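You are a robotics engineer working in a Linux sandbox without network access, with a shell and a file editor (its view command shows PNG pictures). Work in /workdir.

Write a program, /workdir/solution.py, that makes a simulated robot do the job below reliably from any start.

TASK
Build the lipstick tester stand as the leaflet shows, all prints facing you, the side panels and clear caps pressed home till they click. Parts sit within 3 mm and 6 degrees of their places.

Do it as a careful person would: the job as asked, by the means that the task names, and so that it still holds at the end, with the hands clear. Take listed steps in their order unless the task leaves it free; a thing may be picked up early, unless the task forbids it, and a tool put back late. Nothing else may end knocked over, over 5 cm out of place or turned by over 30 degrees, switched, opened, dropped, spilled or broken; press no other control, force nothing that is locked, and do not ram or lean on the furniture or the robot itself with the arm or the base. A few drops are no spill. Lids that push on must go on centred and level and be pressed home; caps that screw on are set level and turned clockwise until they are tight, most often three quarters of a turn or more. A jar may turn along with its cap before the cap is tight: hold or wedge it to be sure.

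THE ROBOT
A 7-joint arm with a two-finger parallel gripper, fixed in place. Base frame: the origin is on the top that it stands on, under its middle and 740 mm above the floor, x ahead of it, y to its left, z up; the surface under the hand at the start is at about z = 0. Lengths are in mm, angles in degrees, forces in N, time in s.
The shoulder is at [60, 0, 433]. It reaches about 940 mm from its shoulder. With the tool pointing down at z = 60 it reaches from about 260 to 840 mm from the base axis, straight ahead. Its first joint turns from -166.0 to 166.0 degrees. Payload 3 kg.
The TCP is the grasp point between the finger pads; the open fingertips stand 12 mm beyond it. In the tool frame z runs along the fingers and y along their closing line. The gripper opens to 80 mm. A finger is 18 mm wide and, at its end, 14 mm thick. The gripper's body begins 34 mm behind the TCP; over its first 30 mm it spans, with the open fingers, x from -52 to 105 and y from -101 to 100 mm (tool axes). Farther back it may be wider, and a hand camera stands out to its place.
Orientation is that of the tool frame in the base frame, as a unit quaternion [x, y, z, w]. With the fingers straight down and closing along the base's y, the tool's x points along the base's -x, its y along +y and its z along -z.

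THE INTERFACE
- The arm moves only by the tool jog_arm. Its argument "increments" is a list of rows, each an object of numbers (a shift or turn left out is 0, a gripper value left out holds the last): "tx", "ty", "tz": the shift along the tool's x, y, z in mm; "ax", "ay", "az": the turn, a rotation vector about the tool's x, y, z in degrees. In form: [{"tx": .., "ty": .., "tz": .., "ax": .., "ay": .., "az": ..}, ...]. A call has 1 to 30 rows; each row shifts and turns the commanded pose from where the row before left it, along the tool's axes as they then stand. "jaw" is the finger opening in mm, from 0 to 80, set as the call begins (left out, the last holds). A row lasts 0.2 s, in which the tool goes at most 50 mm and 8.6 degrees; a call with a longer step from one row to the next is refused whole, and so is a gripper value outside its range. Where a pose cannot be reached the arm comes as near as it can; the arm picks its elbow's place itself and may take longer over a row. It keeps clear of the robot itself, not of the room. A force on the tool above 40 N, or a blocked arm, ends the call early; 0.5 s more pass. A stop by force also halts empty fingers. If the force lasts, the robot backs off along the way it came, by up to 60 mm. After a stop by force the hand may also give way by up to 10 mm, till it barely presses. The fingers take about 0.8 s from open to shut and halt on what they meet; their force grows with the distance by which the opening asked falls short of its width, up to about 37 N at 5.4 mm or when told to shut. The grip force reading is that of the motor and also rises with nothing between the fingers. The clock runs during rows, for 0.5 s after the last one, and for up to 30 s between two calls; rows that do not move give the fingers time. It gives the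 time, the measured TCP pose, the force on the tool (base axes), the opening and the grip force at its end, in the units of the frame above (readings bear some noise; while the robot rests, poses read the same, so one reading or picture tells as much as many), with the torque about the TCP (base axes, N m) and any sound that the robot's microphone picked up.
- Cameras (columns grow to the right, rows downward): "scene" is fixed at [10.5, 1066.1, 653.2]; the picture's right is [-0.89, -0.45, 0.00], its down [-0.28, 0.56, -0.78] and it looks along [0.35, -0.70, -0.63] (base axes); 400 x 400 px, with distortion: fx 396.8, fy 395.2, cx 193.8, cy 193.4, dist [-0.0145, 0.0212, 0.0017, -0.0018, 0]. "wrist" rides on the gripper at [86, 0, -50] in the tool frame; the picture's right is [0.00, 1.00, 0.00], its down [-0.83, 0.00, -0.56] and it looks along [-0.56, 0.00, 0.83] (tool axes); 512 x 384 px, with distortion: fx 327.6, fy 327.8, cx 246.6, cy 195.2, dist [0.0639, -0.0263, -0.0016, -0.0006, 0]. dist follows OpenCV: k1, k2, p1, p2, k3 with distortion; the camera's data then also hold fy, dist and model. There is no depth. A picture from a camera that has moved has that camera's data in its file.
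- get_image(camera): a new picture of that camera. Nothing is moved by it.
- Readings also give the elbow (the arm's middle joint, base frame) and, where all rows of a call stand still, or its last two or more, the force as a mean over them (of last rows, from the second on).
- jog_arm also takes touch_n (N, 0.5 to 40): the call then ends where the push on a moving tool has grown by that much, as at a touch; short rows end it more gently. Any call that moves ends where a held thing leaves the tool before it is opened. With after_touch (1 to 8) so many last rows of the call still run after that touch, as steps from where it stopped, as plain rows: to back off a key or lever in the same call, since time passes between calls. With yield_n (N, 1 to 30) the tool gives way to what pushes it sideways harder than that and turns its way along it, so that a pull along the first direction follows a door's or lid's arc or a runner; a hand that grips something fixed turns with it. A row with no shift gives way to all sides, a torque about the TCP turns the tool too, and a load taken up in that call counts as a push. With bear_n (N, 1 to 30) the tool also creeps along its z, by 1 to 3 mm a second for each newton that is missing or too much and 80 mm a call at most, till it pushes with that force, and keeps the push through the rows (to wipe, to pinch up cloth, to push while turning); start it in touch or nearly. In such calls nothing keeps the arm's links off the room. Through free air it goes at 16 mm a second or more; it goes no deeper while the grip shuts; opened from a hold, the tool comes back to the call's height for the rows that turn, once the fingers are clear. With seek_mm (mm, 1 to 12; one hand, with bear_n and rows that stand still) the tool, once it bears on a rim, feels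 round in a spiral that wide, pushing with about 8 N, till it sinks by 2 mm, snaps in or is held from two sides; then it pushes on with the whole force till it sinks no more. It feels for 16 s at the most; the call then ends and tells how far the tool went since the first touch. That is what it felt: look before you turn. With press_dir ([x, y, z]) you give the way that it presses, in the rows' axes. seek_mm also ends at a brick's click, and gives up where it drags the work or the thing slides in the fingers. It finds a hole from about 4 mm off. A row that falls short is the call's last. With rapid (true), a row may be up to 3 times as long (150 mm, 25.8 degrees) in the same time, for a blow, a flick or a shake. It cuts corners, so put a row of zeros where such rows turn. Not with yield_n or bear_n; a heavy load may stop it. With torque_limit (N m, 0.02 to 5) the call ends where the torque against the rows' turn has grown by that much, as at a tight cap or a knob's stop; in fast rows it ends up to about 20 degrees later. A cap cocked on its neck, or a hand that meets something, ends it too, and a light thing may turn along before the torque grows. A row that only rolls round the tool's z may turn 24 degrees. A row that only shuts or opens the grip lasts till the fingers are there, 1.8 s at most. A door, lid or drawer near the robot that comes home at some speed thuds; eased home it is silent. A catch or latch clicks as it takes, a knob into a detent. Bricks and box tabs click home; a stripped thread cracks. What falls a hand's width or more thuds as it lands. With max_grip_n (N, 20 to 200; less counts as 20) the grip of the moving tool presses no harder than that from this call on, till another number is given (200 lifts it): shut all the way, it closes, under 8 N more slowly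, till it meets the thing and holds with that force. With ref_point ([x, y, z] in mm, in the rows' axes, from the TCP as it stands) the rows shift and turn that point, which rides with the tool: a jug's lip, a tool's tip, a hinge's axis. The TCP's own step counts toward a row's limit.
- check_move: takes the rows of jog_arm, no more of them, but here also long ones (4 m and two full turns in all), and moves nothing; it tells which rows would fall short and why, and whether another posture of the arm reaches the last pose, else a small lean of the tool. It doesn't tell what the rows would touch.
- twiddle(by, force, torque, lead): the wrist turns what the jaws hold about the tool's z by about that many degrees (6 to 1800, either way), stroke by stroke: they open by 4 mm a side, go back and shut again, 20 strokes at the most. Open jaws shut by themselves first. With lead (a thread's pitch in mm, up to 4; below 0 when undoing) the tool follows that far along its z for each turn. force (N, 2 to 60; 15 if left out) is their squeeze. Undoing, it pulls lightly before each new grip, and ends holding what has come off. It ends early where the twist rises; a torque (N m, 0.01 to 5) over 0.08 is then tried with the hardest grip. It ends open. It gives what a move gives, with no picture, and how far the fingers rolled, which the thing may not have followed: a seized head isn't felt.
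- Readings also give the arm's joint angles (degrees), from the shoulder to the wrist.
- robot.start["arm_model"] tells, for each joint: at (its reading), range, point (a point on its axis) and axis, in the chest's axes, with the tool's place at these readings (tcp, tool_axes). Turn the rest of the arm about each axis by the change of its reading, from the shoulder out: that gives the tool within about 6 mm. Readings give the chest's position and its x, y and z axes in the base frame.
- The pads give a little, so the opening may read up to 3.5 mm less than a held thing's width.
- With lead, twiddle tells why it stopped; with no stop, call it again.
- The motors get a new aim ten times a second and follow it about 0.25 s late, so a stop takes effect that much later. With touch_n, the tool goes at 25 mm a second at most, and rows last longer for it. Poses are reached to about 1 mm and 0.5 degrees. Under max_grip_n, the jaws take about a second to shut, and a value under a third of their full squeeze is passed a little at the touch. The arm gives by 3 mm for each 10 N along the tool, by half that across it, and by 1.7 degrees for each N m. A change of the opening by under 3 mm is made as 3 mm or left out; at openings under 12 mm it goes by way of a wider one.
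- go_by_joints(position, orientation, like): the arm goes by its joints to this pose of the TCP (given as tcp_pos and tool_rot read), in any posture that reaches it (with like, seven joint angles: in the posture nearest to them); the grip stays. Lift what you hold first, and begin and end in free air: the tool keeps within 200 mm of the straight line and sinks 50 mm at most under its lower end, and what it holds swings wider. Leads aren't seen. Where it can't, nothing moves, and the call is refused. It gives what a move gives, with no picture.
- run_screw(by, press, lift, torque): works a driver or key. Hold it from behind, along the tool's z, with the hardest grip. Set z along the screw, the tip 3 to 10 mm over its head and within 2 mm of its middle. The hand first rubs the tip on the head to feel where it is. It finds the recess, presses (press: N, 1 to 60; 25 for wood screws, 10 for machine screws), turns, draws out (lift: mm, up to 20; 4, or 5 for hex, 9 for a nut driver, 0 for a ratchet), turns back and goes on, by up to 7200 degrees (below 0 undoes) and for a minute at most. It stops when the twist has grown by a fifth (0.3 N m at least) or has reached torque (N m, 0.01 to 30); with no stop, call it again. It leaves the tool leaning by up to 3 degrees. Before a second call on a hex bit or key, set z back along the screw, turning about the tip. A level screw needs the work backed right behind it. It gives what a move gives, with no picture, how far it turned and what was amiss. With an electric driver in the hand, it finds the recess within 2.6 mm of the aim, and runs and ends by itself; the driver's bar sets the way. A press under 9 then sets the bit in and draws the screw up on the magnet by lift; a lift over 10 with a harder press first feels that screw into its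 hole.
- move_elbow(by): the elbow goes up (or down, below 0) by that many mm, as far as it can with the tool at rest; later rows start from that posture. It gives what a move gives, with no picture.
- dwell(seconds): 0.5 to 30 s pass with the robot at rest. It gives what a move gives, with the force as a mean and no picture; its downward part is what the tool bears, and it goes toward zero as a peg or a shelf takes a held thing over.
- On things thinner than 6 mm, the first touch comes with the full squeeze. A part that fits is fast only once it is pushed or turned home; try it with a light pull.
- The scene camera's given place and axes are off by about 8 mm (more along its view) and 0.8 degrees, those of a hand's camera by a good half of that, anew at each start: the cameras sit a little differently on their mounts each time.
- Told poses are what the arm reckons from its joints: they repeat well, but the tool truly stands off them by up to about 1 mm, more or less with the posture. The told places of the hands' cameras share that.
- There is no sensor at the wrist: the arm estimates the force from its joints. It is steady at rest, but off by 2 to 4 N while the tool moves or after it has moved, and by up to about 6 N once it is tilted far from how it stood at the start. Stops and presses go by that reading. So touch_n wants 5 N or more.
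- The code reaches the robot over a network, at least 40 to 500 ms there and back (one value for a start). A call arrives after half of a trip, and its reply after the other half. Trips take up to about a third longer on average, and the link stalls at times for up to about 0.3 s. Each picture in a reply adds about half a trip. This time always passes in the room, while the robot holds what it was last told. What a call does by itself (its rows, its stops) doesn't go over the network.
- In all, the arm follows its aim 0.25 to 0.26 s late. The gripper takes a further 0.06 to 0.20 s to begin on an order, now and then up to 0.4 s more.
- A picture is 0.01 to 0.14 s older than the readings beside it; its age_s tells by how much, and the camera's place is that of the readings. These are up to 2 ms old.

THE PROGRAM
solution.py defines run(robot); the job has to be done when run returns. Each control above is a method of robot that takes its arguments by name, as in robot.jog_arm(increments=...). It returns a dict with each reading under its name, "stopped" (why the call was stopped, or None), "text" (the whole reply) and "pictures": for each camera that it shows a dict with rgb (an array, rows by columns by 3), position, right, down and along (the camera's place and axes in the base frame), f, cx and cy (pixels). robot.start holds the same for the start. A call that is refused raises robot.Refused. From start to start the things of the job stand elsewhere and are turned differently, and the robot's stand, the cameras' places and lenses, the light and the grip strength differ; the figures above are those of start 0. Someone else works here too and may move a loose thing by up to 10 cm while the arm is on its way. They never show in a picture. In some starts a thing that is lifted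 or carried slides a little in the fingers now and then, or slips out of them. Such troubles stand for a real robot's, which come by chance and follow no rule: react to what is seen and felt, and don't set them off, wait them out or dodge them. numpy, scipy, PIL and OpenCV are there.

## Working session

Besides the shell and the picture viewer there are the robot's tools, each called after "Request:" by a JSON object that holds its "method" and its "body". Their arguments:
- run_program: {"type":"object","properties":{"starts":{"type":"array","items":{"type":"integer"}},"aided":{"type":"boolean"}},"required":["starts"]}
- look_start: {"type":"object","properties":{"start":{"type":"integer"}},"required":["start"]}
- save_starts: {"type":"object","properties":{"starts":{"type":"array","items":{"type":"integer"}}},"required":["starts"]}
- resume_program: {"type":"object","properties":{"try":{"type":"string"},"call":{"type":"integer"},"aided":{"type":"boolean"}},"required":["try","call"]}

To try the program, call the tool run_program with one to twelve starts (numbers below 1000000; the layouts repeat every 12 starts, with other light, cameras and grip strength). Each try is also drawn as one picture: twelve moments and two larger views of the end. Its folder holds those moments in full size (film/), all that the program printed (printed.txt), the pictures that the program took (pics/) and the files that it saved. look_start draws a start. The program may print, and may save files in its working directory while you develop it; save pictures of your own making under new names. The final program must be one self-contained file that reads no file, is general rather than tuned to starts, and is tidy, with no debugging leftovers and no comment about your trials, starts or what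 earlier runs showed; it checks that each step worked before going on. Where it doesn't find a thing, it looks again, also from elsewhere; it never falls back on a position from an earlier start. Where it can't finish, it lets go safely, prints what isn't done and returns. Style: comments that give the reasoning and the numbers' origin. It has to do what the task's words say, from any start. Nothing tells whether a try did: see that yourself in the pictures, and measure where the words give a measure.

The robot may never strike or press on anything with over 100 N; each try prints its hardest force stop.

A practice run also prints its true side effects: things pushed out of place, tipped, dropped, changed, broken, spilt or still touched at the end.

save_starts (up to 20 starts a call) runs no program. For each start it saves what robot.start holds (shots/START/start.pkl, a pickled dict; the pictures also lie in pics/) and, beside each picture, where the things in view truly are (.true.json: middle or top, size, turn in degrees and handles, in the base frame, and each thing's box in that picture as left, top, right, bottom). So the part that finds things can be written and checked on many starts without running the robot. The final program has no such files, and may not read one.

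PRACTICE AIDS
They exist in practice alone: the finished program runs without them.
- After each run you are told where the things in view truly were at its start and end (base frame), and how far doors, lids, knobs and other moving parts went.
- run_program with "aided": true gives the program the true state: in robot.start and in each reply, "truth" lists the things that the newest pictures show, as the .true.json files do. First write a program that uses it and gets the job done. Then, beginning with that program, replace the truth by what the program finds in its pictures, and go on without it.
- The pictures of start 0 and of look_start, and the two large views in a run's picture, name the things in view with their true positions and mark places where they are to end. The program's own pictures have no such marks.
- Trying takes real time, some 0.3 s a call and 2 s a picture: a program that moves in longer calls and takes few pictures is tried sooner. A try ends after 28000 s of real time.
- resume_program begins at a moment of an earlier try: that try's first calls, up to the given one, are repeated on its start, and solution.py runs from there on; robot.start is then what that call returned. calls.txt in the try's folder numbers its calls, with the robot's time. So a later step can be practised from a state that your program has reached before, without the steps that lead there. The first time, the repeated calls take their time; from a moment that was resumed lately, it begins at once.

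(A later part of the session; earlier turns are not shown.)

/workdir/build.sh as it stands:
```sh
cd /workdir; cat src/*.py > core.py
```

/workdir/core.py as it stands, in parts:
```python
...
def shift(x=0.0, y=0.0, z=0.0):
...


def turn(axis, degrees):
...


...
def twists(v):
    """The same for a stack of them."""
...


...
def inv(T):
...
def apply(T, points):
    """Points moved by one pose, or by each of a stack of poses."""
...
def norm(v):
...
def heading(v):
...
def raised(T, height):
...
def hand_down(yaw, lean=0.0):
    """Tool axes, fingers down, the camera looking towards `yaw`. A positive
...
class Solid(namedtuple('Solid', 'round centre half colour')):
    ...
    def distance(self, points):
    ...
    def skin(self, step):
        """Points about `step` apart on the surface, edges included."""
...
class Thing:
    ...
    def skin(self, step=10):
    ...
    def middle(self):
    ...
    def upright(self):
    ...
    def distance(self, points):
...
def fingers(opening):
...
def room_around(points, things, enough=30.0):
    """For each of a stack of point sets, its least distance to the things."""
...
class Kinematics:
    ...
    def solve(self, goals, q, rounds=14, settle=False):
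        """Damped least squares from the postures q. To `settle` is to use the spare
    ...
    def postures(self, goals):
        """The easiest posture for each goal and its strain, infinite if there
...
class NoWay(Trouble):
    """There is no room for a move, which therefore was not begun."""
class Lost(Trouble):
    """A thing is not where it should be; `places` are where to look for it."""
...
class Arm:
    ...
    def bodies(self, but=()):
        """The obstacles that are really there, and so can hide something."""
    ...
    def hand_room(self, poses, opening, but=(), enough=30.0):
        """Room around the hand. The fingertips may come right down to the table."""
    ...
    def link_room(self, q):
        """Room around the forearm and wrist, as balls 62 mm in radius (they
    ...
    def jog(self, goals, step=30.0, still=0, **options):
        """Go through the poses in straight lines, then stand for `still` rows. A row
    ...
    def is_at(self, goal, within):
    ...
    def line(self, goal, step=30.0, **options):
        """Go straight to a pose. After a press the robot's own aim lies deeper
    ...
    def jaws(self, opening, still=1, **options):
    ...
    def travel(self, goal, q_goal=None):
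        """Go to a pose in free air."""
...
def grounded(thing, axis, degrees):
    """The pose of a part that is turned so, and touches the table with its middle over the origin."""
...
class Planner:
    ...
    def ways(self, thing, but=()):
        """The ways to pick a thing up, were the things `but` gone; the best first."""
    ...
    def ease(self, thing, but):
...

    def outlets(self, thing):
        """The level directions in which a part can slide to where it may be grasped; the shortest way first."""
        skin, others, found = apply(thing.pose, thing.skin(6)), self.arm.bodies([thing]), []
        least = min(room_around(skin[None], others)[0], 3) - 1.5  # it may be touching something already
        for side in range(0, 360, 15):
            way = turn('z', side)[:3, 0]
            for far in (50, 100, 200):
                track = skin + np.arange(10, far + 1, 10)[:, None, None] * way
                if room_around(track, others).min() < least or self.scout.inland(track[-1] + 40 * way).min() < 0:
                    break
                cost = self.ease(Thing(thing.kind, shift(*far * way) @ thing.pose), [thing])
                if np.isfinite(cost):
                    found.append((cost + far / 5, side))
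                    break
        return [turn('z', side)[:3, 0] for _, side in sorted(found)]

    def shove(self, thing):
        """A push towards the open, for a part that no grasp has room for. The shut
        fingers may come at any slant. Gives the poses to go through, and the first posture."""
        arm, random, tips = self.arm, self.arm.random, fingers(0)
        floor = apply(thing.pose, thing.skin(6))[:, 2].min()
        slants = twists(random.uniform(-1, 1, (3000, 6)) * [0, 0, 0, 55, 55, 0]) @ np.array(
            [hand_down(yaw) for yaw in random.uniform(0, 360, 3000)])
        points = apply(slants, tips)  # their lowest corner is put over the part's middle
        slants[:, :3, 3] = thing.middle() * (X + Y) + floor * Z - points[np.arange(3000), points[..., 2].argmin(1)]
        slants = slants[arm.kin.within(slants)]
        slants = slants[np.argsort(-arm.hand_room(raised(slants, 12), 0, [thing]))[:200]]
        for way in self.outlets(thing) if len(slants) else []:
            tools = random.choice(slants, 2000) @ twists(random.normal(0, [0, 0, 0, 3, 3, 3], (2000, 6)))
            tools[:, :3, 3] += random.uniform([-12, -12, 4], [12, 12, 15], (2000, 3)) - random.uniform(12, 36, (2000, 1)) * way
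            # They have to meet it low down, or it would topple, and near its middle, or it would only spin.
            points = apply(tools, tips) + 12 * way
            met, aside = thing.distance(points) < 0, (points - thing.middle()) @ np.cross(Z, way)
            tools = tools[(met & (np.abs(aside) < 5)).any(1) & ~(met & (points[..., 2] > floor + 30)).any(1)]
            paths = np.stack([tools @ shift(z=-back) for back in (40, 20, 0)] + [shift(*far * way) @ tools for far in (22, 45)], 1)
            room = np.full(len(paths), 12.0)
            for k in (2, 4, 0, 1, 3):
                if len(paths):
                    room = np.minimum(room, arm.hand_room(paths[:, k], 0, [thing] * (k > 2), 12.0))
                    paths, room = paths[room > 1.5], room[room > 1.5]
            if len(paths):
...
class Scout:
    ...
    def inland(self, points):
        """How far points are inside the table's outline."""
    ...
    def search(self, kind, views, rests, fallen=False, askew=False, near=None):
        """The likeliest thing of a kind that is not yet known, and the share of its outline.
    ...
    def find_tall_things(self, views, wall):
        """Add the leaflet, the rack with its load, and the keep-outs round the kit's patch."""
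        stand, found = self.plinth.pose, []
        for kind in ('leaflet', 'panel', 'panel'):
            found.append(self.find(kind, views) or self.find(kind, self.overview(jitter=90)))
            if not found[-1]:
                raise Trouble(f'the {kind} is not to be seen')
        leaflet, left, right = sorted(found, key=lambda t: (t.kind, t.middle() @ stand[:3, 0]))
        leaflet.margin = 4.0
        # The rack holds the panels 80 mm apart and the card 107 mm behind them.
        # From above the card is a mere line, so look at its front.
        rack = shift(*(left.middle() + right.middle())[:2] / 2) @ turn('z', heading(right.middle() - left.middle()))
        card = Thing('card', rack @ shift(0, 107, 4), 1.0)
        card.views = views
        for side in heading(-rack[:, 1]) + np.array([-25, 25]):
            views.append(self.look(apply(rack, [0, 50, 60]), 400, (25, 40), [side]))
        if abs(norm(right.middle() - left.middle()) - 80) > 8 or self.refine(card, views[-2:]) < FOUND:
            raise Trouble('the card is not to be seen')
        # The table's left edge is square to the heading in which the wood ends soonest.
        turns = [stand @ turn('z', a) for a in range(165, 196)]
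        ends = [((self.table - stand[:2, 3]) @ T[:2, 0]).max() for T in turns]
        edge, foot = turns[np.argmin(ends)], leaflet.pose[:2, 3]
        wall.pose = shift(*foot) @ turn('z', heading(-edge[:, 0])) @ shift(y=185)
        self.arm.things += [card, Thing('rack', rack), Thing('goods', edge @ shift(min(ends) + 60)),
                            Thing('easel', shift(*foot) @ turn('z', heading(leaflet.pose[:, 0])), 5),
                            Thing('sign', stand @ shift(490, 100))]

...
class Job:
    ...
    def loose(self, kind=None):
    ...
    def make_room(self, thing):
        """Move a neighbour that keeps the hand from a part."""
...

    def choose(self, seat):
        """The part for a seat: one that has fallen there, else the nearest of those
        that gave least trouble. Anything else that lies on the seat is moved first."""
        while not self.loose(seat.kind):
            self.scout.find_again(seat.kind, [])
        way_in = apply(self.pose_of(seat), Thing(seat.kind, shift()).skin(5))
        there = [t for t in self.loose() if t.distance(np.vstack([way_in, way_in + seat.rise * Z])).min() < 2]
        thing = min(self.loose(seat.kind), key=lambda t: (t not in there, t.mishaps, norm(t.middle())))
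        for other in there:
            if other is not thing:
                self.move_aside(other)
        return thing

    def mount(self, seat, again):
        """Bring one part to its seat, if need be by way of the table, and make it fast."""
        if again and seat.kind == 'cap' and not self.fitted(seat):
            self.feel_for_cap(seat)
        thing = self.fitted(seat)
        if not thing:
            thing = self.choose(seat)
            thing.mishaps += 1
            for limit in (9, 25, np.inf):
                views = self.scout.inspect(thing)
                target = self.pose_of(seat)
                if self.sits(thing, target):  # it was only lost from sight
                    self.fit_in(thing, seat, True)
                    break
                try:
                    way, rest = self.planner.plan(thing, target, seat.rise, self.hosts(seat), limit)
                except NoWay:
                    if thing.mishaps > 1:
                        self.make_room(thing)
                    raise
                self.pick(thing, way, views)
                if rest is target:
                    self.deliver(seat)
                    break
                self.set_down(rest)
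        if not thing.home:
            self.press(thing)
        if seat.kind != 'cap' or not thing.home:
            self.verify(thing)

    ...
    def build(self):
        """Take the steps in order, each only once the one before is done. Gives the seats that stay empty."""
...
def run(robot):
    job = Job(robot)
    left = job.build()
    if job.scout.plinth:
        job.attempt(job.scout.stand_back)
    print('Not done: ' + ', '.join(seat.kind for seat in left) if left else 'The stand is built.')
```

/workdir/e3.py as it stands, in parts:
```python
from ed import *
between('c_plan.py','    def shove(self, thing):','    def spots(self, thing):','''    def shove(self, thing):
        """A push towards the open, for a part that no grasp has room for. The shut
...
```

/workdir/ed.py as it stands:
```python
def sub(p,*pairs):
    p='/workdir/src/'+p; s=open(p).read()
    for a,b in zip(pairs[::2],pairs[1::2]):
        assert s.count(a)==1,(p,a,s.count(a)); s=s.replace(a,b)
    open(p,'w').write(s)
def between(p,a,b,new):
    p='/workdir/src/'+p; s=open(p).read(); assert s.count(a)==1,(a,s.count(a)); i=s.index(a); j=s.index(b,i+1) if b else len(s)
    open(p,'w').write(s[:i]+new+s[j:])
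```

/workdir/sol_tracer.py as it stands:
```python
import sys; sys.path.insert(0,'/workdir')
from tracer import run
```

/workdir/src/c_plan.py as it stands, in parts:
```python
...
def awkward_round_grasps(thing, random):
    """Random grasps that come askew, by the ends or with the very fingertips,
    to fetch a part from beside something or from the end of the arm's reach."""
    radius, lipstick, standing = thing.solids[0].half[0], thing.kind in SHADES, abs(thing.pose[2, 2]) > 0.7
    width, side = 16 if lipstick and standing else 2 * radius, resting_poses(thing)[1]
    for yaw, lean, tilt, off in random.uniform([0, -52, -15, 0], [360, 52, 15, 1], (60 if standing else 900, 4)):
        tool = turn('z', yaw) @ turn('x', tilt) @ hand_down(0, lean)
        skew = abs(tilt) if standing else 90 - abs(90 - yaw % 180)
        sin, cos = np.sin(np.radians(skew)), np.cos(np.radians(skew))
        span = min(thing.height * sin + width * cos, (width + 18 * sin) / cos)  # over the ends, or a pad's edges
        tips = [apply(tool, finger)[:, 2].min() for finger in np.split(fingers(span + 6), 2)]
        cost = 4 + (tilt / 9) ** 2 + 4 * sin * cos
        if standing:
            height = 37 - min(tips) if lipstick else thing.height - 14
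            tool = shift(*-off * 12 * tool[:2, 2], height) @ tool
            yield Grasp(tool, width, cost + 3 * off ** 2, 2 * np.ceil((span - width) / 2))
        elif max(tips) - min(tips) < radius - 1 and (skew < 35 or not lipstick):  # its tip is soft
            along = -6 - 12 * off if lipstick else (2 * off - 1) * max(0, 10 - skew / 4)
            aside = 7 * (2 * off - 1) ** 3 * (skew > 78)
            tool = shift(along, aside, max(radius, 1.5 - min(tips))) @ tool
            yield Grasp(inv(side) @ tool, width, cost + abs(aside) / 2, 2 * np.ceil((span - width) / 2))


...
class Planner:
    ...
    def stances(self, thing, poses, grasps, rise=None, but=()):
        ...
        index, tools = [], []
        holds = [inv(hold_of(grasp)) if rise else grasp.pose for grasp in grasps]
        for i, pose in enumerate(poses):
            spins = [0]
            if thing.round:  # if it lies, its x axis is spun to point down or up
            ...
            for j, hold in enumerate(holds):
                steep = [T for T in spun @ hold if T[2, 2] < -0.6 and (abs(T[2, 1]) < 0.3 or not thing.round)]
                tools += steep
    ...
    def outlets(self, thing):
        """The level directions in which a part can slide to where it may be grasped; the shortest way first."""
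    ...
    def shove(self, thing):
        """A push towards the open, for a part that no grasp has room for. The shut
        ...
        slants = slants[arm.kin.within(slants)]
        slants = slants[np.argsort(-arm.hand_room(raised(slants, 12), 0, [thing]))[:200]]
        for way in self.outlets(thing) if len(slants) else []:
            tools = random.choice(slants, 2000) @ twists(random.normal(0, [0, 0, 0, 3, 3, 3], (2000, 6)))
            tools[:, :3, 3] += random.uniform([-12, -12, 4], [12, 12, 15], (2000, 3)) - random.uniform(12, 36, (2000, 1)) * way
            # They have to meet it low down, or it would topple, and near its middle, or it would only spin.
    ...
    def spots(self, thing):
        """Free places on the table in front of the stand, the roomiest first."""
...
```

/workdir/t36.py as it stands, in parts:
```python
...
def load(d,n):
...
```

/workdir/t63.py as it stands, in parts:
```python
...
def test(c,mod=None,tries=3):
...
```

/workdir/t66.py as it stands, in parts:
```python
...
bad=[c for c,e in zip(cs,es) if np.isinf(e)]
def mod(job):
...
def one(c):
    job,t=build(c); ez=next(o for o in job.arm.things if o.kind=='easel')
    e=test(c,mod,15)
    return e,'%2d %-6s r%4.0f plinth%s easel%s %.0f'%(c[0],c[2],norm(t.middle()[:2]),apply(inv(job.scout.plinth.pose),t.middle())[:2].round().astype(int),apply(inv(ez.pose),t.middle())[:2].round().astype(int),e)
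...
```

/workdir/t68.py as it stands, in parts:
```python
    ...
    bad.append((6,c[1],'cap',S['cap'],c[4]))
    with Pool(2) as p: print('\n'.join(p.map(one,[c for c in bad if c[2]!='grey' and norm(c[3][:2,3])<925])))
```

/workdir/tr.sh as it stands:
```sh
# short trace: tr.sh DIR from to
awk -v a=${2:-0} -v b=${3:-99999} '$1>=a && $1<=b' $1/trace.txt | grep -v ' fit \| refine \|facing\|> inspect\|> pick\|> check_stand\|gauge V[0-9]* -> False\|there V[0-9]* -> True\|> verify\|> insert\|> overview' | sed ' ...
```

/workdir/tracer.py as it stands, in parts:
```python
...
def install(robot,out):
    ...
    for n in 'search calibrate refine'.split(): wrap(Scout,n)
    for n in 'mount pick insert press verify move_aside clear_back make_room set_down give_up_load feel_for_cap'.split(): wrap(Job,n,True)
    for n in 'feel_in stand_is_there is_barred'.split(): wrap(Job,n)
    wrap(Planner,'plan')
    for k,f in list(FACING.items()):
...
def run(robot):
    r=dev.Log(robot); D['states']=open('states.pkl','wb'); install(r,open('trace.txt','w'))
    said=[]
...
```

```bash
cd /workdir && cat > e4.py <<'EOF'
from ed import *
sub('c_plan.py',"random.uniform([-12, -12, 4], [12, 12, 15], (2000, 3)) - random.uniform(12, 36, (2000, 1)) * way","random.uniform([-12, -12, 6], [12, 12, 18], (2000, 3)) - random.uniform(5, 30, (2000, 1)) * way",
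"raised(slants, 12), 0, [thing]))[:200]]","raised(slants, 15), 0, [thing]))[:80]]",
"""    for yaw, lean, tilt, off in random.uniform([0, -52, -15, 0], [360, 52, 15, 1], (60 if standing else 900, 4)):
""","""    most = 32 if standing else 15  # of the closing line; near the table a finger would touch it
    for yaw, lean, tilt, off in random.uniform([0, -52, -most, 0], [360, 52, most, 1], (250 if standing else 900, 4)):
""",
"(abs(T[2, 1]) < 0.3 or not thing.round)","(abs(T[2, 1]) < 0.3 or grasps[j].slack or not thing.round)")
EOF
PYTHONPATH=. python3 e4.py && sh build.sh && sed -i 's/e=test(c,mod,15)/e=test(c,mod,3)/' t66.py && export OMP_NUM_THREADS=1 OPENBLAS_NUM_THREADS=1 && python3 t66.py all | grep -v inf; sed -i "s/c\[2\]!='grey'/c[2]=='cap'/" t68.py; python3 t68.py
```

```text
42 of 49 34.069154262542725
 2 violet r 931 plinth[-374  -48] easel[-353 -117] 24
 2 coral  r 911 plinth[-289  112] easel[-247   31] 23
 2 coral  r 931 plinth[-356    7] easel[-327  -64] 21
 3 cocoa  r 907 plinth[-341  198] easel[-324   80] 16
 5 coral  r 906 plinth[-363  151] easel[-327   59] 19
10 sand   r 826 plinth[-256  201] easel[-231   42] 23
11 peony  r 896 plinth[-359  191] easel[-275   53] 27
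 0 cap    r 598 e[-24 -22] | 3 outlets 4s | none 6s
 0 cap    r 645 e[-135  -58] | 3 outlets 4s | tilt22 push[45.  3.] 6s
 0 cap    r 601 e[-26 -20] | 2 outlets 4s | none 7s
 0 cap    r 587 e[-42 -50] | 1 outlets 4s | none 5s
 1 cap    r 906 e[-351  -50] | 11 outlets 10s | none 19s
 2 cap    r 906 e[-352 -179] | 1 outlets 2s | tilt44 push[ -2. -45.] 3s
 4 cap    r 882 e[-263   91] | 3 outlets 12s | none 14s
 4 cap    r 866 e[-274   53] | 6 outlets 14s | none 19s
 6 cap    r 855 e[-281  129] | 7 outlets 16s | tilt37 push[-22. -39.] 17s
 6 cap    r 909 e[-344  137] | 7 outlets 11s | none 17s
 6 cap    r 789 e[-236   80] | 8 outlets 20s | tilt37 push[-11. -44.] 21s
 7 cap    r 889 e[-438  146] | 11 outlets 7s | tilt28 push[40. 21.] 14s
 8 cap    r 890 e[-241  -26] | 8 outlets 7s | none 13s
 8 cap    r 906 e[-326 -164] | 3 outlets 3s | none 6s
 8 cap    r 912 e[-325 -148] | 4 outlets 4s | tilt44 push[ -8. -44.] 9s
 9 cap    r 699 e[-50 -19] | 4 outlets 6s | none 9s
 6 cap    r 841 e[-260  131] | 7 outlets 14s | none 20s
```

```bash
cd /workdir && cat > e5.py <<'EOF'
from ed import *
sub('c_plan.py',"random.uniform([-12, -12, 6], [12, 12, 18], (2000, 3)) - random.uniform(5, 30, (2000, 1)) * way","random.uniform([-12, -12, 5], [12, 12, 17], (2000, 3)) - random.uniform(8, 34, (2000, 1)) * way",
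"raised(slants, 15), 0, [thing]))[:80]]","raised(slants, 15), 0, [thing]))[:150]]")
EOF
PYTHONPATH=. python3 e5.py && sh build.sh && cat > t69.py <<'EOF'
from t66 import *
def one(c):
    r=[]
    for m in (0,1):
        job,t=build(c)
        if m: mod(job)
        job.arm.things=[o for o in job.arm.things if o is t or not(o in job.loose() and o.round and o.distance(t.middle())<140)]
        ez=next(o for o in job.arm.things if o.kind=='easel'); out=job.planner.outlets(t); job.planner.outlets=lambda t:out
        n=0
        for k in range(4):
            try: job.planner.shove(t); n+=1
            except NoWay: pass
        r.append(n)
    return '%2d %-6s r%4.0f e%s | %s'%(c[0],c[2],norm(t.middle()[:2]),apply(inv(ez.pose),t.middle())[:2].round().astype(int),r)
if __name__=='__main__':
    from multiprocessing import Pool
    S=pickle.load(open('/tmp/s90.pkl','rb')); c=[c for c in cs if c[0]==6 and c[2]=='cap'][-1]
    bad.append((6,c[1],'cap',S['cap'],c[4]))
    with Pool(2) as p: print('\n'.join(p.map(one,[c for c in bad if c[2]=='cap' and norm(c[3][:2,3])<925],1)))
EOF
OMP_NUM_THREADS=1 OPENBLAS_NUM_THREADS=1 python3 t69.py
```

```text
 0 cap    r 598 e[-24 -22] | [0, 0]
 0 cap    r 645 e[-135  -58] | [0, 0]
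 0 cap    r 601 e[-26 -20] | [0, 0]
 0 cap    r 587 e[-42 -50] | [0, 0]
 1 cap    r 906 e[-351  -50] | [3, 3]
 2 cap    r 906 e[-352 -179] | [4, 4]
 4 cap    r 882 e[-263   91] | [0, 0]
 4 cap    r 866 e[-274   53] | [0, 0]
 6 cap    r 855 e[-281  129] | [0, 4]
 6 cap    r 909 e[-344  137] | [0, 0]
 6 cap    r 789 e[-236   80] | [0, 0]
 7 cap    r 889 e[-438  146] | [0, 4]
 8 cap    r 890 e[-241  -26] | [0, 0]
 8 cap    r 906 e[-326 -164] | [4, 4]
 8 cap    r 912 e[-325 -148] | [0, 0]
 9 cap    r 699 e[-50 -19] | [0, 0]
 6 cap    r 841 e[-260  131] | [0, 1]
```

```bash
cd /workdir && cat > e6.py <<'EOF'
from ed import *
between('c_plan.py','    def shove(self, thing):','    def spots(self, thing):','''    def push_room(self, thing, tools, way):
        """For pushes with the shut fingers that begin at these poses: the least of their
        margins, the poses to go through (in, at the part, at the end) and the first posture."""
        arm, kin = self.arm, self.arm.kin
        paths = np.stack([tools @ shift(z=-35), tools, shift(*40 * way) @ tools], 1)
        # The tips have to meet the part near its middle, or it would only spin.
        tips = apply(tools, fingers(0)) + 12 * way
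        aside = np.abs((tips - thing.middle()) @ np.cross(Z, way))
        margins = [-np.maximum(thing.distance(tips), aside - 6).min(1), tips[..., 2].min(1)]
        margins += [arm.hand_room(paths[:, k], 0, [thing] * (k == 2), 12.0) for k in range(3)]
        q, strain = kin.postures(tools)
        for k in (2, 1, 0):
            there, fits = kin.solve(paths[:, k], q)
            margins.append(np.where(fits & np.isfinite(strain), arm.link_room(there) - 6, -200))
        return np.min(margins, axis=0), paths, there

    def shove(self, thing):
        """A push towards the open, for a part that no grasp has room for. The fingers may come at any
        slant; the few that fit are bred from the best of random ones. Gives the poses and the first posture."""
        random = self.arm.random
        for way in self.outlets(thing):
            slants = twists(random.uniform(-50, 50, (500, 6)) * [0, 0, 0, 1, 1, 0])
            tools = shift(*thing.middle() - 18 * way + 12 * Z) @ slants @ [hand_down(a) for a in random.uniform(0, 360, 500)]
            for scatter in np.geomspace(6, 1, 10):
                room, paths, q = self.push_room(thing, tools, way)
                best = np.argsort(-room)[:20]
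                tools = np.vstack([tools[best], random.choice(tools[best], 130) @ twists(random.normal(0, scatter, (130, 6)))])
            if room[best[0]] > 1.5:
                return paths[best[0]], q[best[0]]
        raise NoWay(f'the {thing.kind} is out of reach')

''')
EOF
PYTHONPATH=. python3 e6.py && sh build.sh && sed -i 's/for m in (0,1):/t0=time.process_time()\n    for m in (1,):/; s/range(4)/range(2)/; s/astype(int),r)/astype(int),r+[len(out),round(time.process_time()-t0)])/' t69.py && OMP_NUM_THREADS=1 OPENBLAS_NUM_THREADS=1 python3 t69.py
```

```text
 0 cap    r 598 e[-24 -22] | [0, 3, 19]
 0 cap    r 645 e[-135  -58] | [0, 3, 17]
 0 cap    r 601 e[-26 -20] | [0, 2, 14]
 0 cap    r 587 e[-42 -50] | [0, 1, 9]
 1 cap    r 906 e[-351  -50] | [2, 11, 68]
 2 cap    r 906 e[-352 -179] | [0, 1, 8]
 4 cap    r 882 e[-263   91] | [0, 3, 31]
 4 cap    r 866 e[-274   53] | [2, 6, 28]
 6 cap    r 855 e[-281  129] | [2, 7, 30]
 6 cap    r 909 e[-344  137] | [0, 7, 51]
 6 cap    r 789 e[-236   80] | [2, 8, 47]
 7 cap    r 889 e[-438  146] | [2, 11, 52]
 8 cap    r 890 e[-241  -26] | [0, 8, 59]
 8 cap    r 906 e[-326 -164] | [1, 3, 22]
 8 cap    r 912 e[-325 -148] | [0, 4, 26]
 9 cap    r 699 e[-50 -19] | [0, 4, 22]
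 6 cap    r 841 e[-260  131] | [2, 7, 24]
```

```bash
cd /workdir && cat > t70.py <<'EOF'
from t63 import *
cs,es=pickle.load(open('/tmp/mc.pkl','rb'))
g=np.random.default_rng(3); new=[]
for li in range(12):
    c=[c for c in cs if c[0]==li and c[2]=='cap']; c=c[len(c)//2]
    job,t=build(c); pl=job.scout.plinth; k=0
    while k<8:
        pose=pl.pose@shift(g.uniform(-150,150),g.uniform(82,170))@turn('z',g.uniform(0,360))@grounded(t,'y',90)
        P=apply(pose,t.skin(6)); ez=next(o for o in job.arm.things if o.kind=='easel')
        if room_around(P[None],[pl])[0]<0.5 or apply(inv(ez.pose),P)[:,1].max()>-1: continue
        new.append((li,c[1],'cap',pose,c[4])); k+=1
def one(c):
    r=[]
    for d in (0,45,90):
        def m(job):
            S=shift(*-d*job.scout.plinth.pose[:3,1])
            for o in job.arm.things:
                if o.seat or o.kind=='plinth': o.pose=S@o.pose
        r.append(np.isfinite(test(c,m,2)))
    return r
if __name__=='__main__':
    from multiprocessing import Pool
    with Pool(2) as p: r=np.array(p.map(one,new))
    print(r.reshape(12,8,3).sum(1).tolist(), r.mean(0))
EOF
OMP_NUM_THREADS=1 OPENBLAS_NUM_THREADS=1 python3 t70.py
```

```text
[[3, 7, 8], [3, 7, 8], [0, 0, 4], [3, 5, 8], [2, 2, 7], [0, 0, 3], [0, 0, 5], [1, 1, 1], [3, 8, 8], [3, 8, 8], [4, 7, 8], [2, 6, 8]] [0.25       0.53125    0.79166667]
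```

```bash
cd /workdir && cat > t71.py <<'EOF'
import glob,re,numpy as np
from core import *
for f in sorted(glob.glob('runs/0[2-5]*_start*/trace.txt')):
    pr=open(f.replace('trace.txt','printed.txt')).read()
    if 'DROP' in pr: continue
    m=re.search(r'plinth \(([-\d.]+) ([-\d.]+) [-\d.]+ y([-\d.]+)',pr)
    if not m: continue
    P=shift(float(m[1]),float(m[2]))@turn('z',float(m[3])); L=open(f).read().split('\n'); out=[]
    for i,l in enumerate(L):
        m=re.search(r'> find_again (\w+) \[(.*)\]',l)
        if m:
            n=m[2].count('['); ind=len(l[16:])-len(l[16:].lstrip()); last=None
            for l2 in L[i+1:]:
                if len(l2[16:])-len(l2[16:].lstrip())<=ind: break
                k=re.search(r'search .*-> \[(\w+)\(([-\d.]+) ([-\d.]+) ([-\d.]+).*\) ([\d.]+)\]',l2)
                if k and float(k[5])>0.16: last=k
            p=apply(inv(P),[float(last[2]),float(last[3]),float(last[4])]).round().astype(int).tolist() if last else None
            out.append(f"{m[1][:3]}{'D' if n==2 else ''}{p}".replace(' ',''))
    if out: print(f.split('/')[1].replace('_start',':'),' '.join(out[:7]), '' if 'is built' in pr else 'FAIL')
EOF
python3 t71.py
```

```text
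023:0 pan[290,-62,30] pan[374,-92,28] pan[329,-54,37] FAIL
024:0 pan[-92,16,9] pan[-89,-32,9] pan[-78,11,73] pan[-100,32,8] pan[-90,46,19] FAIL
026:1 cap[-35,-231,11] cap[-164,-353,10] cap[-228,-294,11] FAIL
029:2 cap[-45,-220,10] cap[-152,-401,10] carNone car[-438,258,93] FAIL
029:3 potD[162,-315,20] 
031:36 capD[-280,-339,10] cap[-99,-350,10] FAIL
031:37 cap[-153,-274,10] FAIL
035:38 cap[-35,-288,11] 
035:40 panDNone pan[223,-37,29] panD[223,-40,28] cocNone cocNone cocNone cocNone FAIL
035:41 pan[327,-59,15] pan[64,-11,76] pan[-124,-1,16] pan[66,-3,15] capD[-119,-221,13] cap[-206,-394,11] capD[-373,-106,13] 
035:42 cap[232,189,94] cap[219,164,10] cap[219,319,91] cap[-436,129,10] cap[219,247,46] cap[279,324,65] FAIL
036:44 whi[-28,-262,0] 
036:45 pan[346,-47,16] 
037:49 cap[-151,98,11] cap[-129,-328,9] 
037:52 capD[-173,-11,10] 
037:53 cap[-147,-392,8] capD[-76,-317,10] 
042:62 corD[18,-186,0] capD[-68,-217,10] cap[-36,-400,10] capD[-31,-353,10] 
042:64 whi[-66,-229,0] 
042:66 cap[-313,-357,11] 
042:68 capD[-319,-192,10] capD[-357,28,1] FAIL
055:72 cap[-160,-376,11] 
055:73 cap[-171,105,12] 
055:76 cap[-203,-387,10] 
055:77 panD[325,-53,16] cap[-82,-281,10] 
```

```bash
cd /workdir && cat > e7.py <<'EOF'
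from ed import *
between('c_plan.py','    def outlets(self, thing):','    def spots(self, thing):','''    def outlets(self, thing):
        """The level directions in which a part can slide to where it may be grasped; the shortest way first."""
        skin, others, found = apply(thing.pose, thing.skin(6)), self.arm.bodies([thing]), []
        least = min(room_around(skin[None], others)[0], 3) - 1.5  # it may be touching something already
        for way in [turn('z', side)[:3, 0] for side in range(0, 360, 15)]:
            for far in (50, 100, 200):
                track = skin + np.arange(10, far + 1, 10)[:, None, None] * way
                if room_around(track, others).min() < least or self.scout.inland(track[-1] + 40 * way).min() < 0:
                    break
                cost = self.ease(Thing(thing.kind, shift(*far * way) @ thing.pose), [thing])
                if np.isfinite(cost):
                    found.append((cost + far / 5, way))
                    break
        return [way for _, way in sorted(found, key=lambda outlet: outlet[0])]

    def push_room(self, thing, tools, way):
        """For 40 mm pushes with the shut fingers that begin at these poses: the least of
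        their margins, their poses (above, at the part, at the end) and their first postures."""
        arm, kin = self.arm, self.arm.kin
        paths = np.stack([tools @ shift(z=-35), tools, shift(*40 * way) @ tools], 1)
        # Within 12 mm the tips have to meet the part, and near its middle, or it would only spin.
        tips = apply(tools, fingers(0)) + 12 * way
        aside = np.abs((tips - thing.middle()) @ np.cross(Z, way))
        margins = [-np.maximum(thing.distance(tips), aside - 6).min(1), tips[..., 2].min(1)]
        margins += [arm.hand_room(paths[:, k], 0, [thing] * (k == 2), 12.0) for k in range(3)]
        q, strain = kin.postures(tools)
        for k in (2, 1, 0):
            there, fits = kin.solve(paths[:, k], q)
            margins.append(np.where(fits & np.isfinite(strain), arm.link_room(there) - 6, -np.inf))
        return np.min(margins, axis=0), paths, there

    def push(self, thing):
        """A push towards the open, as poses and a first posture. The fingers may come at any
        slant; the few that fit in are bred from the best of random ones, with ever less scatter."""
        random = self.arm.random
        for way in self.outlets(thing):
            slants = twists(random.uniform(-50, 50, (500, 6)) * [0, 0, 0, 1, 1, 0])
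            rolls = [hand_down(yaw) for yaw in random.uniform(0, 360, 500)]
            tools = shift(*thing.middle() - 18 * way + 12 * Z) @ slants @ rolls
            for scatter in np.geomspace(6, 1, 12):
                room, paths, q = self.push_room(thing, tools, way)
                best = np.argsort(-room)[:20]
                brood = random.choice(tools[best], 130) @ twists(random.normal(0, scatter, (130, 6)))
                tools = np.vstack([tools[best], brood])
            if room[best[0]] > 1.5:
                return paths[best[0]], q[best[0]]
        raise NoWay(f'the {thing.kind} is out of reach')

''')
sub('c_plan.py',"""    most = 32 if standing else 15  # of the closing line; near the table a finger would touch it
    for yaw, lean, tilt, off in random.uniform([0, -52, -most, 0], [360, 52, most, 1], (250 if standing else 900, 4)):
""","""    most, count = (32, 250) if standing else (15, 900)  # the closing line's tilt, which the table limits
    for yaw, lean, tilt, off in random.uniform([0, -52, -most, 0], [360, 52, most, 1], (count, 4)):
""",
"""                steep = [T for T in spun @ hold if T[2, 2] < -0.6 and (abs(T[2, 1]) < 0.3 or grasps[j].slack or not thing.round)]
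""","""                tilt = 0.3 if thing.round and not grasps[j].slack else 1  # the sine of the closing line's
                steep = [T for T in spun @ hold if T[2, 2] < -0.6 and abs(T[2, 1]) < tilt]
""")
sub('e_scout.py',"""        wall.pose = shift(*foot) @ turn('z', heading(-edge[:, 0])) @ shift(y=185)
""","""        # The wall is where the wood ends, beyond the easel's foot, unless it looks like wood itself.
        depth = ((foot - self.table) @ edge[:2, 1]).max()
        wall.pose = shift(*foot) @ turn('z', heading(-edge[:, 0])) @ shift(y=depth - 20 if 205 < depth < 280 else 185)
""")
sub('f_job.py','''    def choose(self, seat):''','''    def push_out(self, thing):
        """Push a part that lies where it can't be grasped towards the open. It may roll on, so look for it then."""
        arm, ((above, start, end), q) = self.arm, self.planner.push(thing)
        arm.jaws(0, max_grip_n=20)
        arm.travel(above, q)
        arm.jog(start, step=5, touch_n=9)
        if arm.is_at(start, 2.5):
            arm.jog(end, step=5, touch_n=12)
            arm.line(start, step=10)
        arm.line(above)
        raise Lost(thing)

    def choose(self, seat):''',
'''                    if thing.mishaps > 1:
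                        self.make_room(thing)
                    raise
''','''                    if thing.mishaps > 1 and not self.make_room(thing):
                        if thing.round and not thing.upright() and not self.planner.ways(thing):
                            self.push_out(thing)
                    raise
''')
EOF
PYTHONPATH=. python3 e7.py && sh build.sh && awk 'length>120' core.py; sed -i "s/give_up_load feel_for_cap'/give_up_load feel_for_cap push_out'/; s/wrap(Planner,'plan')/wrap(Planner,'plan'); wrap(Planner,'push')/" tracer.py; sed -i 's/planner.shove/planner.push/' t69.py; OMP_NUM_THREADS=1 OPENBLAS_NUM_THREADS=1 python3 t69.py; cp sol_tracer.py solution.py
```

```text
 0 cap    r 598 e[-24 -22] | [0, 3, 19]
 0 cap    r 645 e[-135  -58] | [1, 3, 13]
 0 cap    r 601 e[-26 -20] | [0, 2, 14]
 0 cap    r 587 e[-42 -50] | [0, 1, 8]
 1 cap    r 906 e[-351  -50] | [2, 11, 65]
 2 cap    r 906 e[-352 -179] | [0, 1, 9]
 4 cap    r 882 e[-263   91] | [0, 3, 33]
 4 cap    r 866 e[-274   53] | [2, 6, 19]
 6 cap    r 855 e[-281  129] | [2, 7, 20]
 6 cap    r 909 e[-344  137] | [0, 7, 48]
 6 cap    r 789 e[-236   80] | [1, 8, 44]
 7 cap    r 889 e[-438  146] | [1, 11, 48]
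 8 cap    r 890 e[-241  -26] | [0, 8, 58]
 8 cap    r 906 e[-326 -164] | [1, 3, 22]
 8 cap    r 912 e[-325 -148] | [0, 4, 28]
 9 cap    r 699 e[-50 -19] | [1, 4, 23]
 6 cap    r 841 e[-260  131] | [2, 7, 45]
```

```bash
cd /workdir && cat > e8.py <<'EOF'
from ed import *
sub('c_plan.py',"""                tilt = 0.3 if thing.round and not grasps[j].slack else 1  # the sine of the closing line's
                steep = [T for T in spun @ hold if T[2, 2] < -0.6 and abs(T[2, 1]) < tilt]
""","""                level = thing.round and (rise or not grasps[j].slack)  # if the closing line has to be
                steep = [T for T in spun @ hold if T[2, 2] < -0.6 and (abs(T[2, 1]) < 0.3 or not level)]
""")
EOF
PYTHONPATH=. python3 e8.py && sh build.sh && python3 -c "import core"
```

```text
(no output)
```

Request:
{"method": "run_program", "body": {"starts": [90,98]}}

```text
start 90: the program ran to its end; ended at 1290 s after 710 calls; force stops 0; side effects: none; picture: runs/058_start90/film.png
truly, at the start (base frame, mm): lipstick stand plinth middle [500.0, 33.0, 10.0], turned -135.0 degrees; white tier bar middle [398.0, 180.0, 9.0], turned -139.0 degrees; ruby tester lipstick middle [248.0, 182.0, 38.0], turned -3.0 degrees; coral tester lipstick middle [680.0, 154.0, 38.0], turned 99.0 degrees; peony tester lipstick middle [851.0, 152.0, 38.0], turned 9.0 degrees; grey tier bar middle [421.0, 121.0, 9.0], turned 44.0 degrees; violet tester lipstick middle [803.0, 226.0, 38.0], turned 98.0 degrees; cocoa tester lipstick middle [727.0, 331.0, 38.0], turned -37.0 degrees; sand tester lipstick middle [744.0, 214.0, 38.0], turned -45.0 degrees; header card middle [325.0, -186.0, 104.0], turned -140.0 degrees; applicator pot middle [210.0, 53.0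, 27.0], turned 3.0 degrees; stepped side panel middle [287.0, -78.0, 58.0], turned -140.0 degrees; stepped side panel middle [226.0, -130.0, 58.0], turned -140.0 degrees; clear lipstick cap middle [364.0, 347.0, 11.0], turned -21.0 degrees; clear lipstick cap middle [546.0, 488.0, 11.0], turned -132.0 degrees; clear lipstick cap middle [430.0, 430.0, 11.0], turned -56.0 degrees
truly, at the end (base frame, mm): lipstick stand plinth middle [499.0, 33.0, 10.0], turned -135.0 degrees; white tier bar middle [492.0, 82.0, 43.0], turned -135.0 degrees; ruby tester lipstick middle [531.0, 121.0, 76.0], turned 49.0 degrees; coral tester lipstick middle [492.0, 82.0, 76.0], turned -97.0 degrees; peony tester lipstick middle [453.0, 43.0, 76.0], turned -1.0 degrees; grey tier bar middle [531.0, 43.0, 79.0], turned -135.0 degrees; violet tester lipstick middle [571.0, 82.0, 112.0], turned -76.0 degrees; cocoa tester lipstick middle [531.0, 42.0, 112.0], turned -43.0 degrees; sand tester lipstick middle [493.0, 3.0, 112.0], turned -45.0 degrees; header card middle [171.0, -202.0, 24.0], turned 135.0 degrees; applicator pot middle [402.0, -27.0, 37.0], turned -142.0 degrees; stepped side panel middle [444.0, -5.0, 50.0], turned -135.0 degrees; stepped side panel middle [578.0, 130.0, 50.0], turned -135.0 degrees; clear lipstick cap middle [531.0, 42.0, 132.0], turned 137.0 degrees; clear lipstick cap middle [492.0, 82.0, 96.0], turned 149.0 degrees; clear lipstick cap middle [493.0, 3.0, 132.0], turned -59.0 degrees
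418 Looking again: the cap is not where it should be.
627 Trying again: there is no place to look from.
640 Looking again: the card is not where it should be.
661 Trying again: no grasp of the card has room.
710 Not done: card
calls 710 time 1289.2 cpu 172
plinth (500.1 33.5 0.0 y-134.8)

start 98: the program ran to its end; ended at 1407 s after 753 calls; force stops 1, the hardest at 42 N; side effects: none; picture: runs/058_start98/film.png
truly, at the start (base frame, mm): lipstick stand plinth middle [597.0, 91.0, 10.0], turned -141.0 degrees; white tier bar middle [460.0, 253.0, 9.0], turned -132.0 degrees; ruby tester lipstick middle [469.0, 470.0, 38.0], turned 7.0 degrees; coral tester lipstick middle [890.0, 231.0, 38.0], turned -159.0 degrees; peony tester lipstick middle [796.0, 230.0, 38.0], turned -130.0 degrees; grey tier bar middle [525.0, 202.0, 9.0], turned -130.0 degrees; violet tester lipstick middle [840.0, 273.0, 38.0], turned 134.0 degrees; cocoa tester lipstick middle [803.0, 179.0, 38.0], turned 31.0 degrees; sand tester lipstick middle [398.0, 314.0, 38.0], turned -55.0 degrees; header card middle [431.0, -134.0, 104.0], turned -137.0 degrees; applicator pot middle [323.0, 251.0, 27.0], turned 19.0 degrees; stepped side panel middle [388.0, -28.0, 58.0], turned -137.0 degrees; stepped side panel middle [329.0, -82.0, 58.0], turned -137.0 degrees; clear lipstick cap middle [546.0, 507.0, 11.0], turned 82.0 degrees; clear lipstick cap middle [612.0, 320.0, 11.0], turned 153.0 degrees; clear lipstick cap middle [619.0, 526.0, 11.0], turned -122.0 degrees
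truly, at the end (base frame, mm): lipstick stand plinth middle [597.0, 91.0, 10.0], turned -141.0 degrees; white tier bar middle [595.0, 140.0, 43.0], turned -141.0 degrees; ruby tester lipstick middle [638.0, 175.0, 76.0], turned 76.0 degrees; coral tester lipstick middle [595.0, 140.0, 76.0], turned -159.0 degrees; peony tester lipstick middle [553.0, 106.0, 76.0], turned -145.0 degrees; grey tier bar middle [630.0, 97.0, 79.0], turned -141.0 degrees; violet tester lipstick middle [673.0, 131.0, 112.0], turned -57.0 degrees; cocoa tester lipstick middle [631.0, 97.0, 112.0], turned 82.0 degrees; sand tester lipstick middle [588.0, 62.0, 112.0], turned -100.0 degrees; header card middle [658.0, 62.0, 106.0], turned -141.0 degrees; applicator pot middle [494.0, 41.0, 37.0], turned 6.0 degrees; stepped side panel middle [538.0, 59.0, 50.0], turned -141.0 degrees; stepped side panel middle [685.0, 179.0, 50.0], turned -141.0 degrees; clear lipstick cap middle [588.0, 62.0, 132.0], turned -41.0 degrees; clear lipstick cap middle [631.0, 97.0, 132.0], turned -49.0 degrees; clear lipstick cap middle [638.0, 175.0, 96.0], turned 38.0 degrees
439 Looking again: the cap is not where it should be.
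670 Trying again: there is no place to look from.
673 Trying again: a move fell short (None).
676 Looking again: the card is not where it should be.
753 The stand is built.
calls 753 time 1405.9 cpu 191
plinth (598.2 91.1 -0.0 y-140.7)
```

```bash
cd /workdir && sh tr.sh runs/058_start90 400 450 | head -30; echo ...; sed 's/  */ /g' runs/058_start90/trace.txt | awk '$1>=612 && $1<=665' | cut -c1-170; echo ======; sed 's/  */ /g' runs/058_start98/trace.txt | awk '$1>=655 && $1<=760' | grep -v facing | cut -c1-170
```

```text
 403 730 110 feel_in (527.4 46.2 138.0 top>-45 t130) 21 -> [1.60 True]
 407 737 110 > mount seat:cap(26,16) 0
 413 748 112 plan cap(418.5 448.5 10.4 top>-56 t90) (493.7 3.6 110.0 y-134.8) 55 [sand(493.7 3.6 74.5 y-134.8)] 9 -> [way(c2.5 grasp(-6 0 28 lean50 c1
 418 756 112 ! pick Lost the cap is not where it should be
 418 756 112 ! mount Lost the cap is not where it should be
 419 758 112 > find_again cap [[430.6, 430.3, 10.4]]
 432 779 115 search cap [V422 V426 V432] arr True -> [cap(448.2 344.6 10.3 top>118 t90) 0.41]
 432 779 115 > mount seat:cap(-82,-40) 0
 435 782 116 plan cap(507.1 384.4 10.4 top>132 t90) (530.0 119.7 74.0 y-134.8) 55 [ruby(530.0 119.7 38.5 y-134.8)] 9 -> [way(c1.5 grasp(-6 0 28 lean50
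...
 612 1146 154 refine card(325.3 -185.4 3.7 y-140.3) [V610 V612] -> 0.79 now card(325.1 -185.3 3.7 y-140.3)
 612 1146 155 plan card(325.1 -185.3 3.7 y-140.3) (562.7 11.4 6.0 y-134.8) 34 [] 9 -> [way(c1.9 grasp(28 0 185 lean20 c1.0) yaw40 tilt20 o15) (562.7 11.4 6.0 y-134.8)]
 612 1146 155 > pick card(325.1 -185.3 3.7 y-140.3) way(c1.9 grasp(28 0 185 lean20 c1.0) yaw40 tilt20 o15) [V610 V612]
 617 1153 155 refine card(325.1 -185.3 3.7 y-140.3) [V617] -> 0.66 now card(324.7 -185.1 3.7 y-140.1)
 617 1153 155 refine card(324.7 -185.1 3.7 y-140.1) [V610 V612 V617] -> 0.76 now card(325.3 -185.5 3.7 y-140.4)
 621 1160 155 > insert seat:card(-28,60)
 625 1164 155 stand_is_there V625 -> True
 626 1166 155 feel_in (543.0 -8.4 191.3 y-134.8 t160.0) 14 -> [33.27 False]
 627 1167 155 > check_stand 
 627 1167 155 ! check_stand NoWay there is no place to look from
 627 1167 155 ! insert NoWay there is no place to look from
 627 1167 155 ! mount NoWay there is no place to look from
 627 1167 155 > set_down (325.3 -185.5 3.7 y-140.4)
 631 1178 157 feel_in (305.2 -204.9 189.1 y-140.1 t160.0) 22.26 -> [-2.08 True]
 633 1181 157 > mount seat:card(-28,60) 1
 633 1181 157 > inspect card(325.3 -185.5 3.7 y-140.4)
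 638 1188 158 refine card(325.3 -185.5 3.7 y-140.4) [V638] -> 0.03 now card(325.7 -185.4 3.7 y-137.9)
 640 1190 158 refine card(325.3 -185.5 3.7 y-140.4) [V638 V640] -> 0.05 now card(322.3 -184.2 3.8 y-139.0)
 640 1190 158 ! inspect Lost the card is not where it should be
 640 1190 158 ! mount Lost the card is not where it should be
 641 1192 158 > find_again card [[326.1, -186.3, 103.7]]
 651 1207 161 search card [V644 V648 V651] arr True -> [card(236.8 -125.0 9.0 top>-131 t89) 0.37]
 651 1207 161 search card [V644 V648 V651] arr True -> [None 0.00]
 651 1207 161 search card [V644 V648 V651] arr True -> [card(242.0 -132.2 36.3 top>-135 t97) 0.75]
 651 1207 161 > mount seat:card(-28,60) 2
 651 1207 161 > inspect card(242.0 -132.2 36.3 top>-135 t97)
 657 1219 163 refine card(242.0 -132.2 36.3 top>-135 t97) [V657] -> 0.75 now card(242.3 -132.7 35.0 top>-135 t96)
 659 1221 163 refine card(242.3 -132.7 35.0 top>-135 t96) [V657 V659] -> 0.77 now card(242.3 -132.8 35.2 top>-135 t96)
 661 1224 164 refine card(242.3 -132.8 35.2 top>-135 t96) [V657 V659 V661] -> 0.77 now card(242.4 -132.5 35.9 top>-135 t96)
 661 1224 164 ! plan NoWay no grasp of the card has room
 661 1224 164 > make_room card(242.4 -132.5 35.9 top>-135 t96)
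 661 1224 164 ! mount NoWay no grasp of the card has room
 661 1224 164 > mount seat:card(-28,60) 3
 661 1224 164 > inspect card(242.4 -132.5 35.9 top>-135 t96)
 663 1226 164 refine card(242.4 -132.5 35.9 top>-135 t96) [V663] -> 0.75 now card(242.2 -132.6 34.9 top>-135 t96)
 665 1228 164 refine card(242.2 -132.6 34.9 top>-135 t96) [V663 V665] -> 0.77 now card(242.2 -132.6 35.1 top>-135 t96)
======
 655 1244 169 refine card(431.5 -133.4 3.6 y-137.2) [V653 V655] -> 0.76 now card(431.6 -133.6 3.6 y-137.2)
 655 1244 169 plan card(431.6 -133.6 3.6 y-137.2) (658.3 62.8 6.0 y-140.7) 34 [] 9 -> [way(c0.0 grasp(28 0 182 lean0 c0.0) yaw43 tilt1 o15) (658.3 62.8 6.0 y-140.7)]
 655 1244 169 > pick card(431.6 -133.6 3.6 y-137.2) way(c0.0 grasp(28 0 182 lean0 c0.0) yaw43 tilt1 o15) [V653 V655]
 660 1253 170 refine card(431.6 -133.6 3.6 y-137.2) [V660] -> 0.53 now card(430.8 -132.2 3.6 y-137.0)
 660 1253 170 refine card(430.8 -132.2 3.6 y-137.0) [V653 V655 V660] -> 0.66 now card(431.6 -133.4 3.5 y-137.3)
 664 1260 170 > insert seat:card(-28,60)
 668 1268 171 stand_is_there V668 -> True
 669 1270 171 feel_in (636.7 45.1 188.0 y-140.7 t180.0) 14 -> [33.40 False]
 670 1271 171 > check_stand 
 670 1271 172 ! check_stand NoWay there is no place to look from
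 670 1271 172 ! insert NoWay there is no place to look from
 670 1271 172 ! mount NoWay there is no place to look from
 670 1271 172 > set_down (431.6 -133.4 3.5 y-137.3)
 673 1276 173 ! set_down Trouble a move fell short (None)
 673 1276 173 > give_up_load 
 676 1281 173 ! give_up_load Lost the card is not where it should be
 677 1282 173 > find_again card [[437.5, -134.3, 144.0]]
 690 1302 175 search card [V680 V684 V690] arr True -> [None 0.00]
 690 1302 176 search card [V680 V684 V690] arr True -> [None 0.00]
 690 1302 176 search card [V680 V684 V690] arr True -> [card(374.7 -187.2 142.8 top>43 t98) 0.26]
 690 1302 177 search card [V680 V684 V690] arr True -> [card(410.7 -151.7 19.6 y-136.9 t8.5) 0.21]
 690 1302 177 > mount seat:card(-28,60) 1
 690 1302 177 > inspect card(374.7 -187.2 142.8 top>43 t98)
 692 1306 177 refine card(374.7 -187.2 142.8 top>43 t98) [V692] -> 0.41 now card(373.7 -185.4 141.6 top>43 t98)
 694 1309 177 refine card(373.7 -185.4 141.6 top>43 t98) [V692 V694] -> 0.37 now card(373.7 -184.8 142.2 top>43 t98)
 696 1311 177 refine card(373.7 -184.8 142.2 top>43 t98) [V692 V694 V696] -> 0.35 now card(373.7 -184.7 142.1 top>43 t98)
 696 1311 178 plan card(373.7 -184.7 142.1 top>43 t98) (658.3 62.8 6.0 y-140.7) 34 [] 9 -> [way(c11.7 grasp(65 0 174 lean53 c11.6) yaw46 tilt45 o15) (658.3 62.8 6.0 y-140
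 696 1311 178 > pick card(373.7 -184.7 142.1 top>43 t98) way(c11.7 grasp(65 0 174 lean53 c11.6) yaw46 tilt45 o15) [V692 V694 V696]
 701 1318 178 refine card(373.7 -184.7 142.1 top>43 t98) [V701] -> 0.34 now card(373.0 -184.0 137.7 top>43 t94)
 701 1318 178 refine card(373.0 -184.0 137.7 top>43 t94) [V692 V694 V696 V701] -> 0.34 now card(373.7 -184.8 141.6 top>43 t98)
 705 1326 178 > insert seat:card(-28,60)
 706 1331 182 ! insert Lost the card is not where it should be
 706 1331 182 ! mount Lost the card is not where it should be
 707 1332 182 > find_again card [[508.2, -63.0, 205.2] [508.2, -63.1, 201.5]]
 719 1350 185 search card [V710 V714 V719] arr True -> [None 0.00]
 719 1350 185 search card [V710 V714 V719] arr True -> [card(431.0 -132.9 19.7 y-137.0) 0.37]
 719 1350 186 search card [V710 V714 V719] arr True -> [None 0.00]
 719 1350 186 search card [V710 V714 V719] arr True -> [None 0.00]
 719 1350 186 > mount seat:card(-28,60) 2
 719 1350 186 > inspect card(431.0 -132.9 19.7 y-137.0)
 721 1355 187 refine card(431.0 -132.9 19.7 y-137.0) [V721] -> 0.72 now card(432.4 -134.7 7.9 y-137.2)
 724 1358 187 refine card(432.4 -134.7 7.9 y-137.2) [V721 V724] -> 0.75 now card(431.5 -134.0 5.8 y-137.3)
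 727 1362 187 refine card(431.5 -134.0 5.8 y-137.3) [V721 V724 V727] -> 0.75 now card(431.6 -134.0 5.6 y-137.2)
 727 1362 187 plan card(431.6 -134.0 5.6 y-137.2) (658.3 62.8 6.0 y-140.7) 34 [] 9 -> [way(c0.0 grasp(28 0 182 lean0 c0.0) yaw43 tilt1 o15) (658.3 62.8 6.0 y-140.7)]
 727 1362 187 > pick card(431.6 -134.0 5.6 y-137.2) way(c0.0 grasp(28 0 182 lean0 c0.0) yaw43 tilt1 o15) [V721 V724 V727]
 732 1371 189 refine card(431.6 -134.0 5.6 y-137.2) [V732] -> 0.46 now card(432.8 -131.7 3.4 y-137.1)
 732 1371 189 refine card(432.8 -131.7 3.4 y-137.1) [V721 V724 V727 V732] -> 0.68 now card(431.2 -133.6 4.4 y-137.1)
 736 1378 189 > insert seat:card(-28,60)
 740 1383 189 stand_is_there V740 -> True
 742 1388 189 feel_in (636.7 45.1 188.0 y-140.7 t180.0) 14 -> [0.50 True]
 746 1397 189 > verify card(658.3 62.8 6.0 y-140.7)
 746 1397 189 > check_stand card(658.3 62.8 6.0 y-140.7) []
 750 1401 190 refine plinth(598.3 91.2 -0.0 y-140.7) [V750] -> 0.67 now plinth(598.1 91.0 -0.0 y-140.7)
 750 1401 190 fit card(658.7 62.8 6.0 y-140.8) 0.64
```

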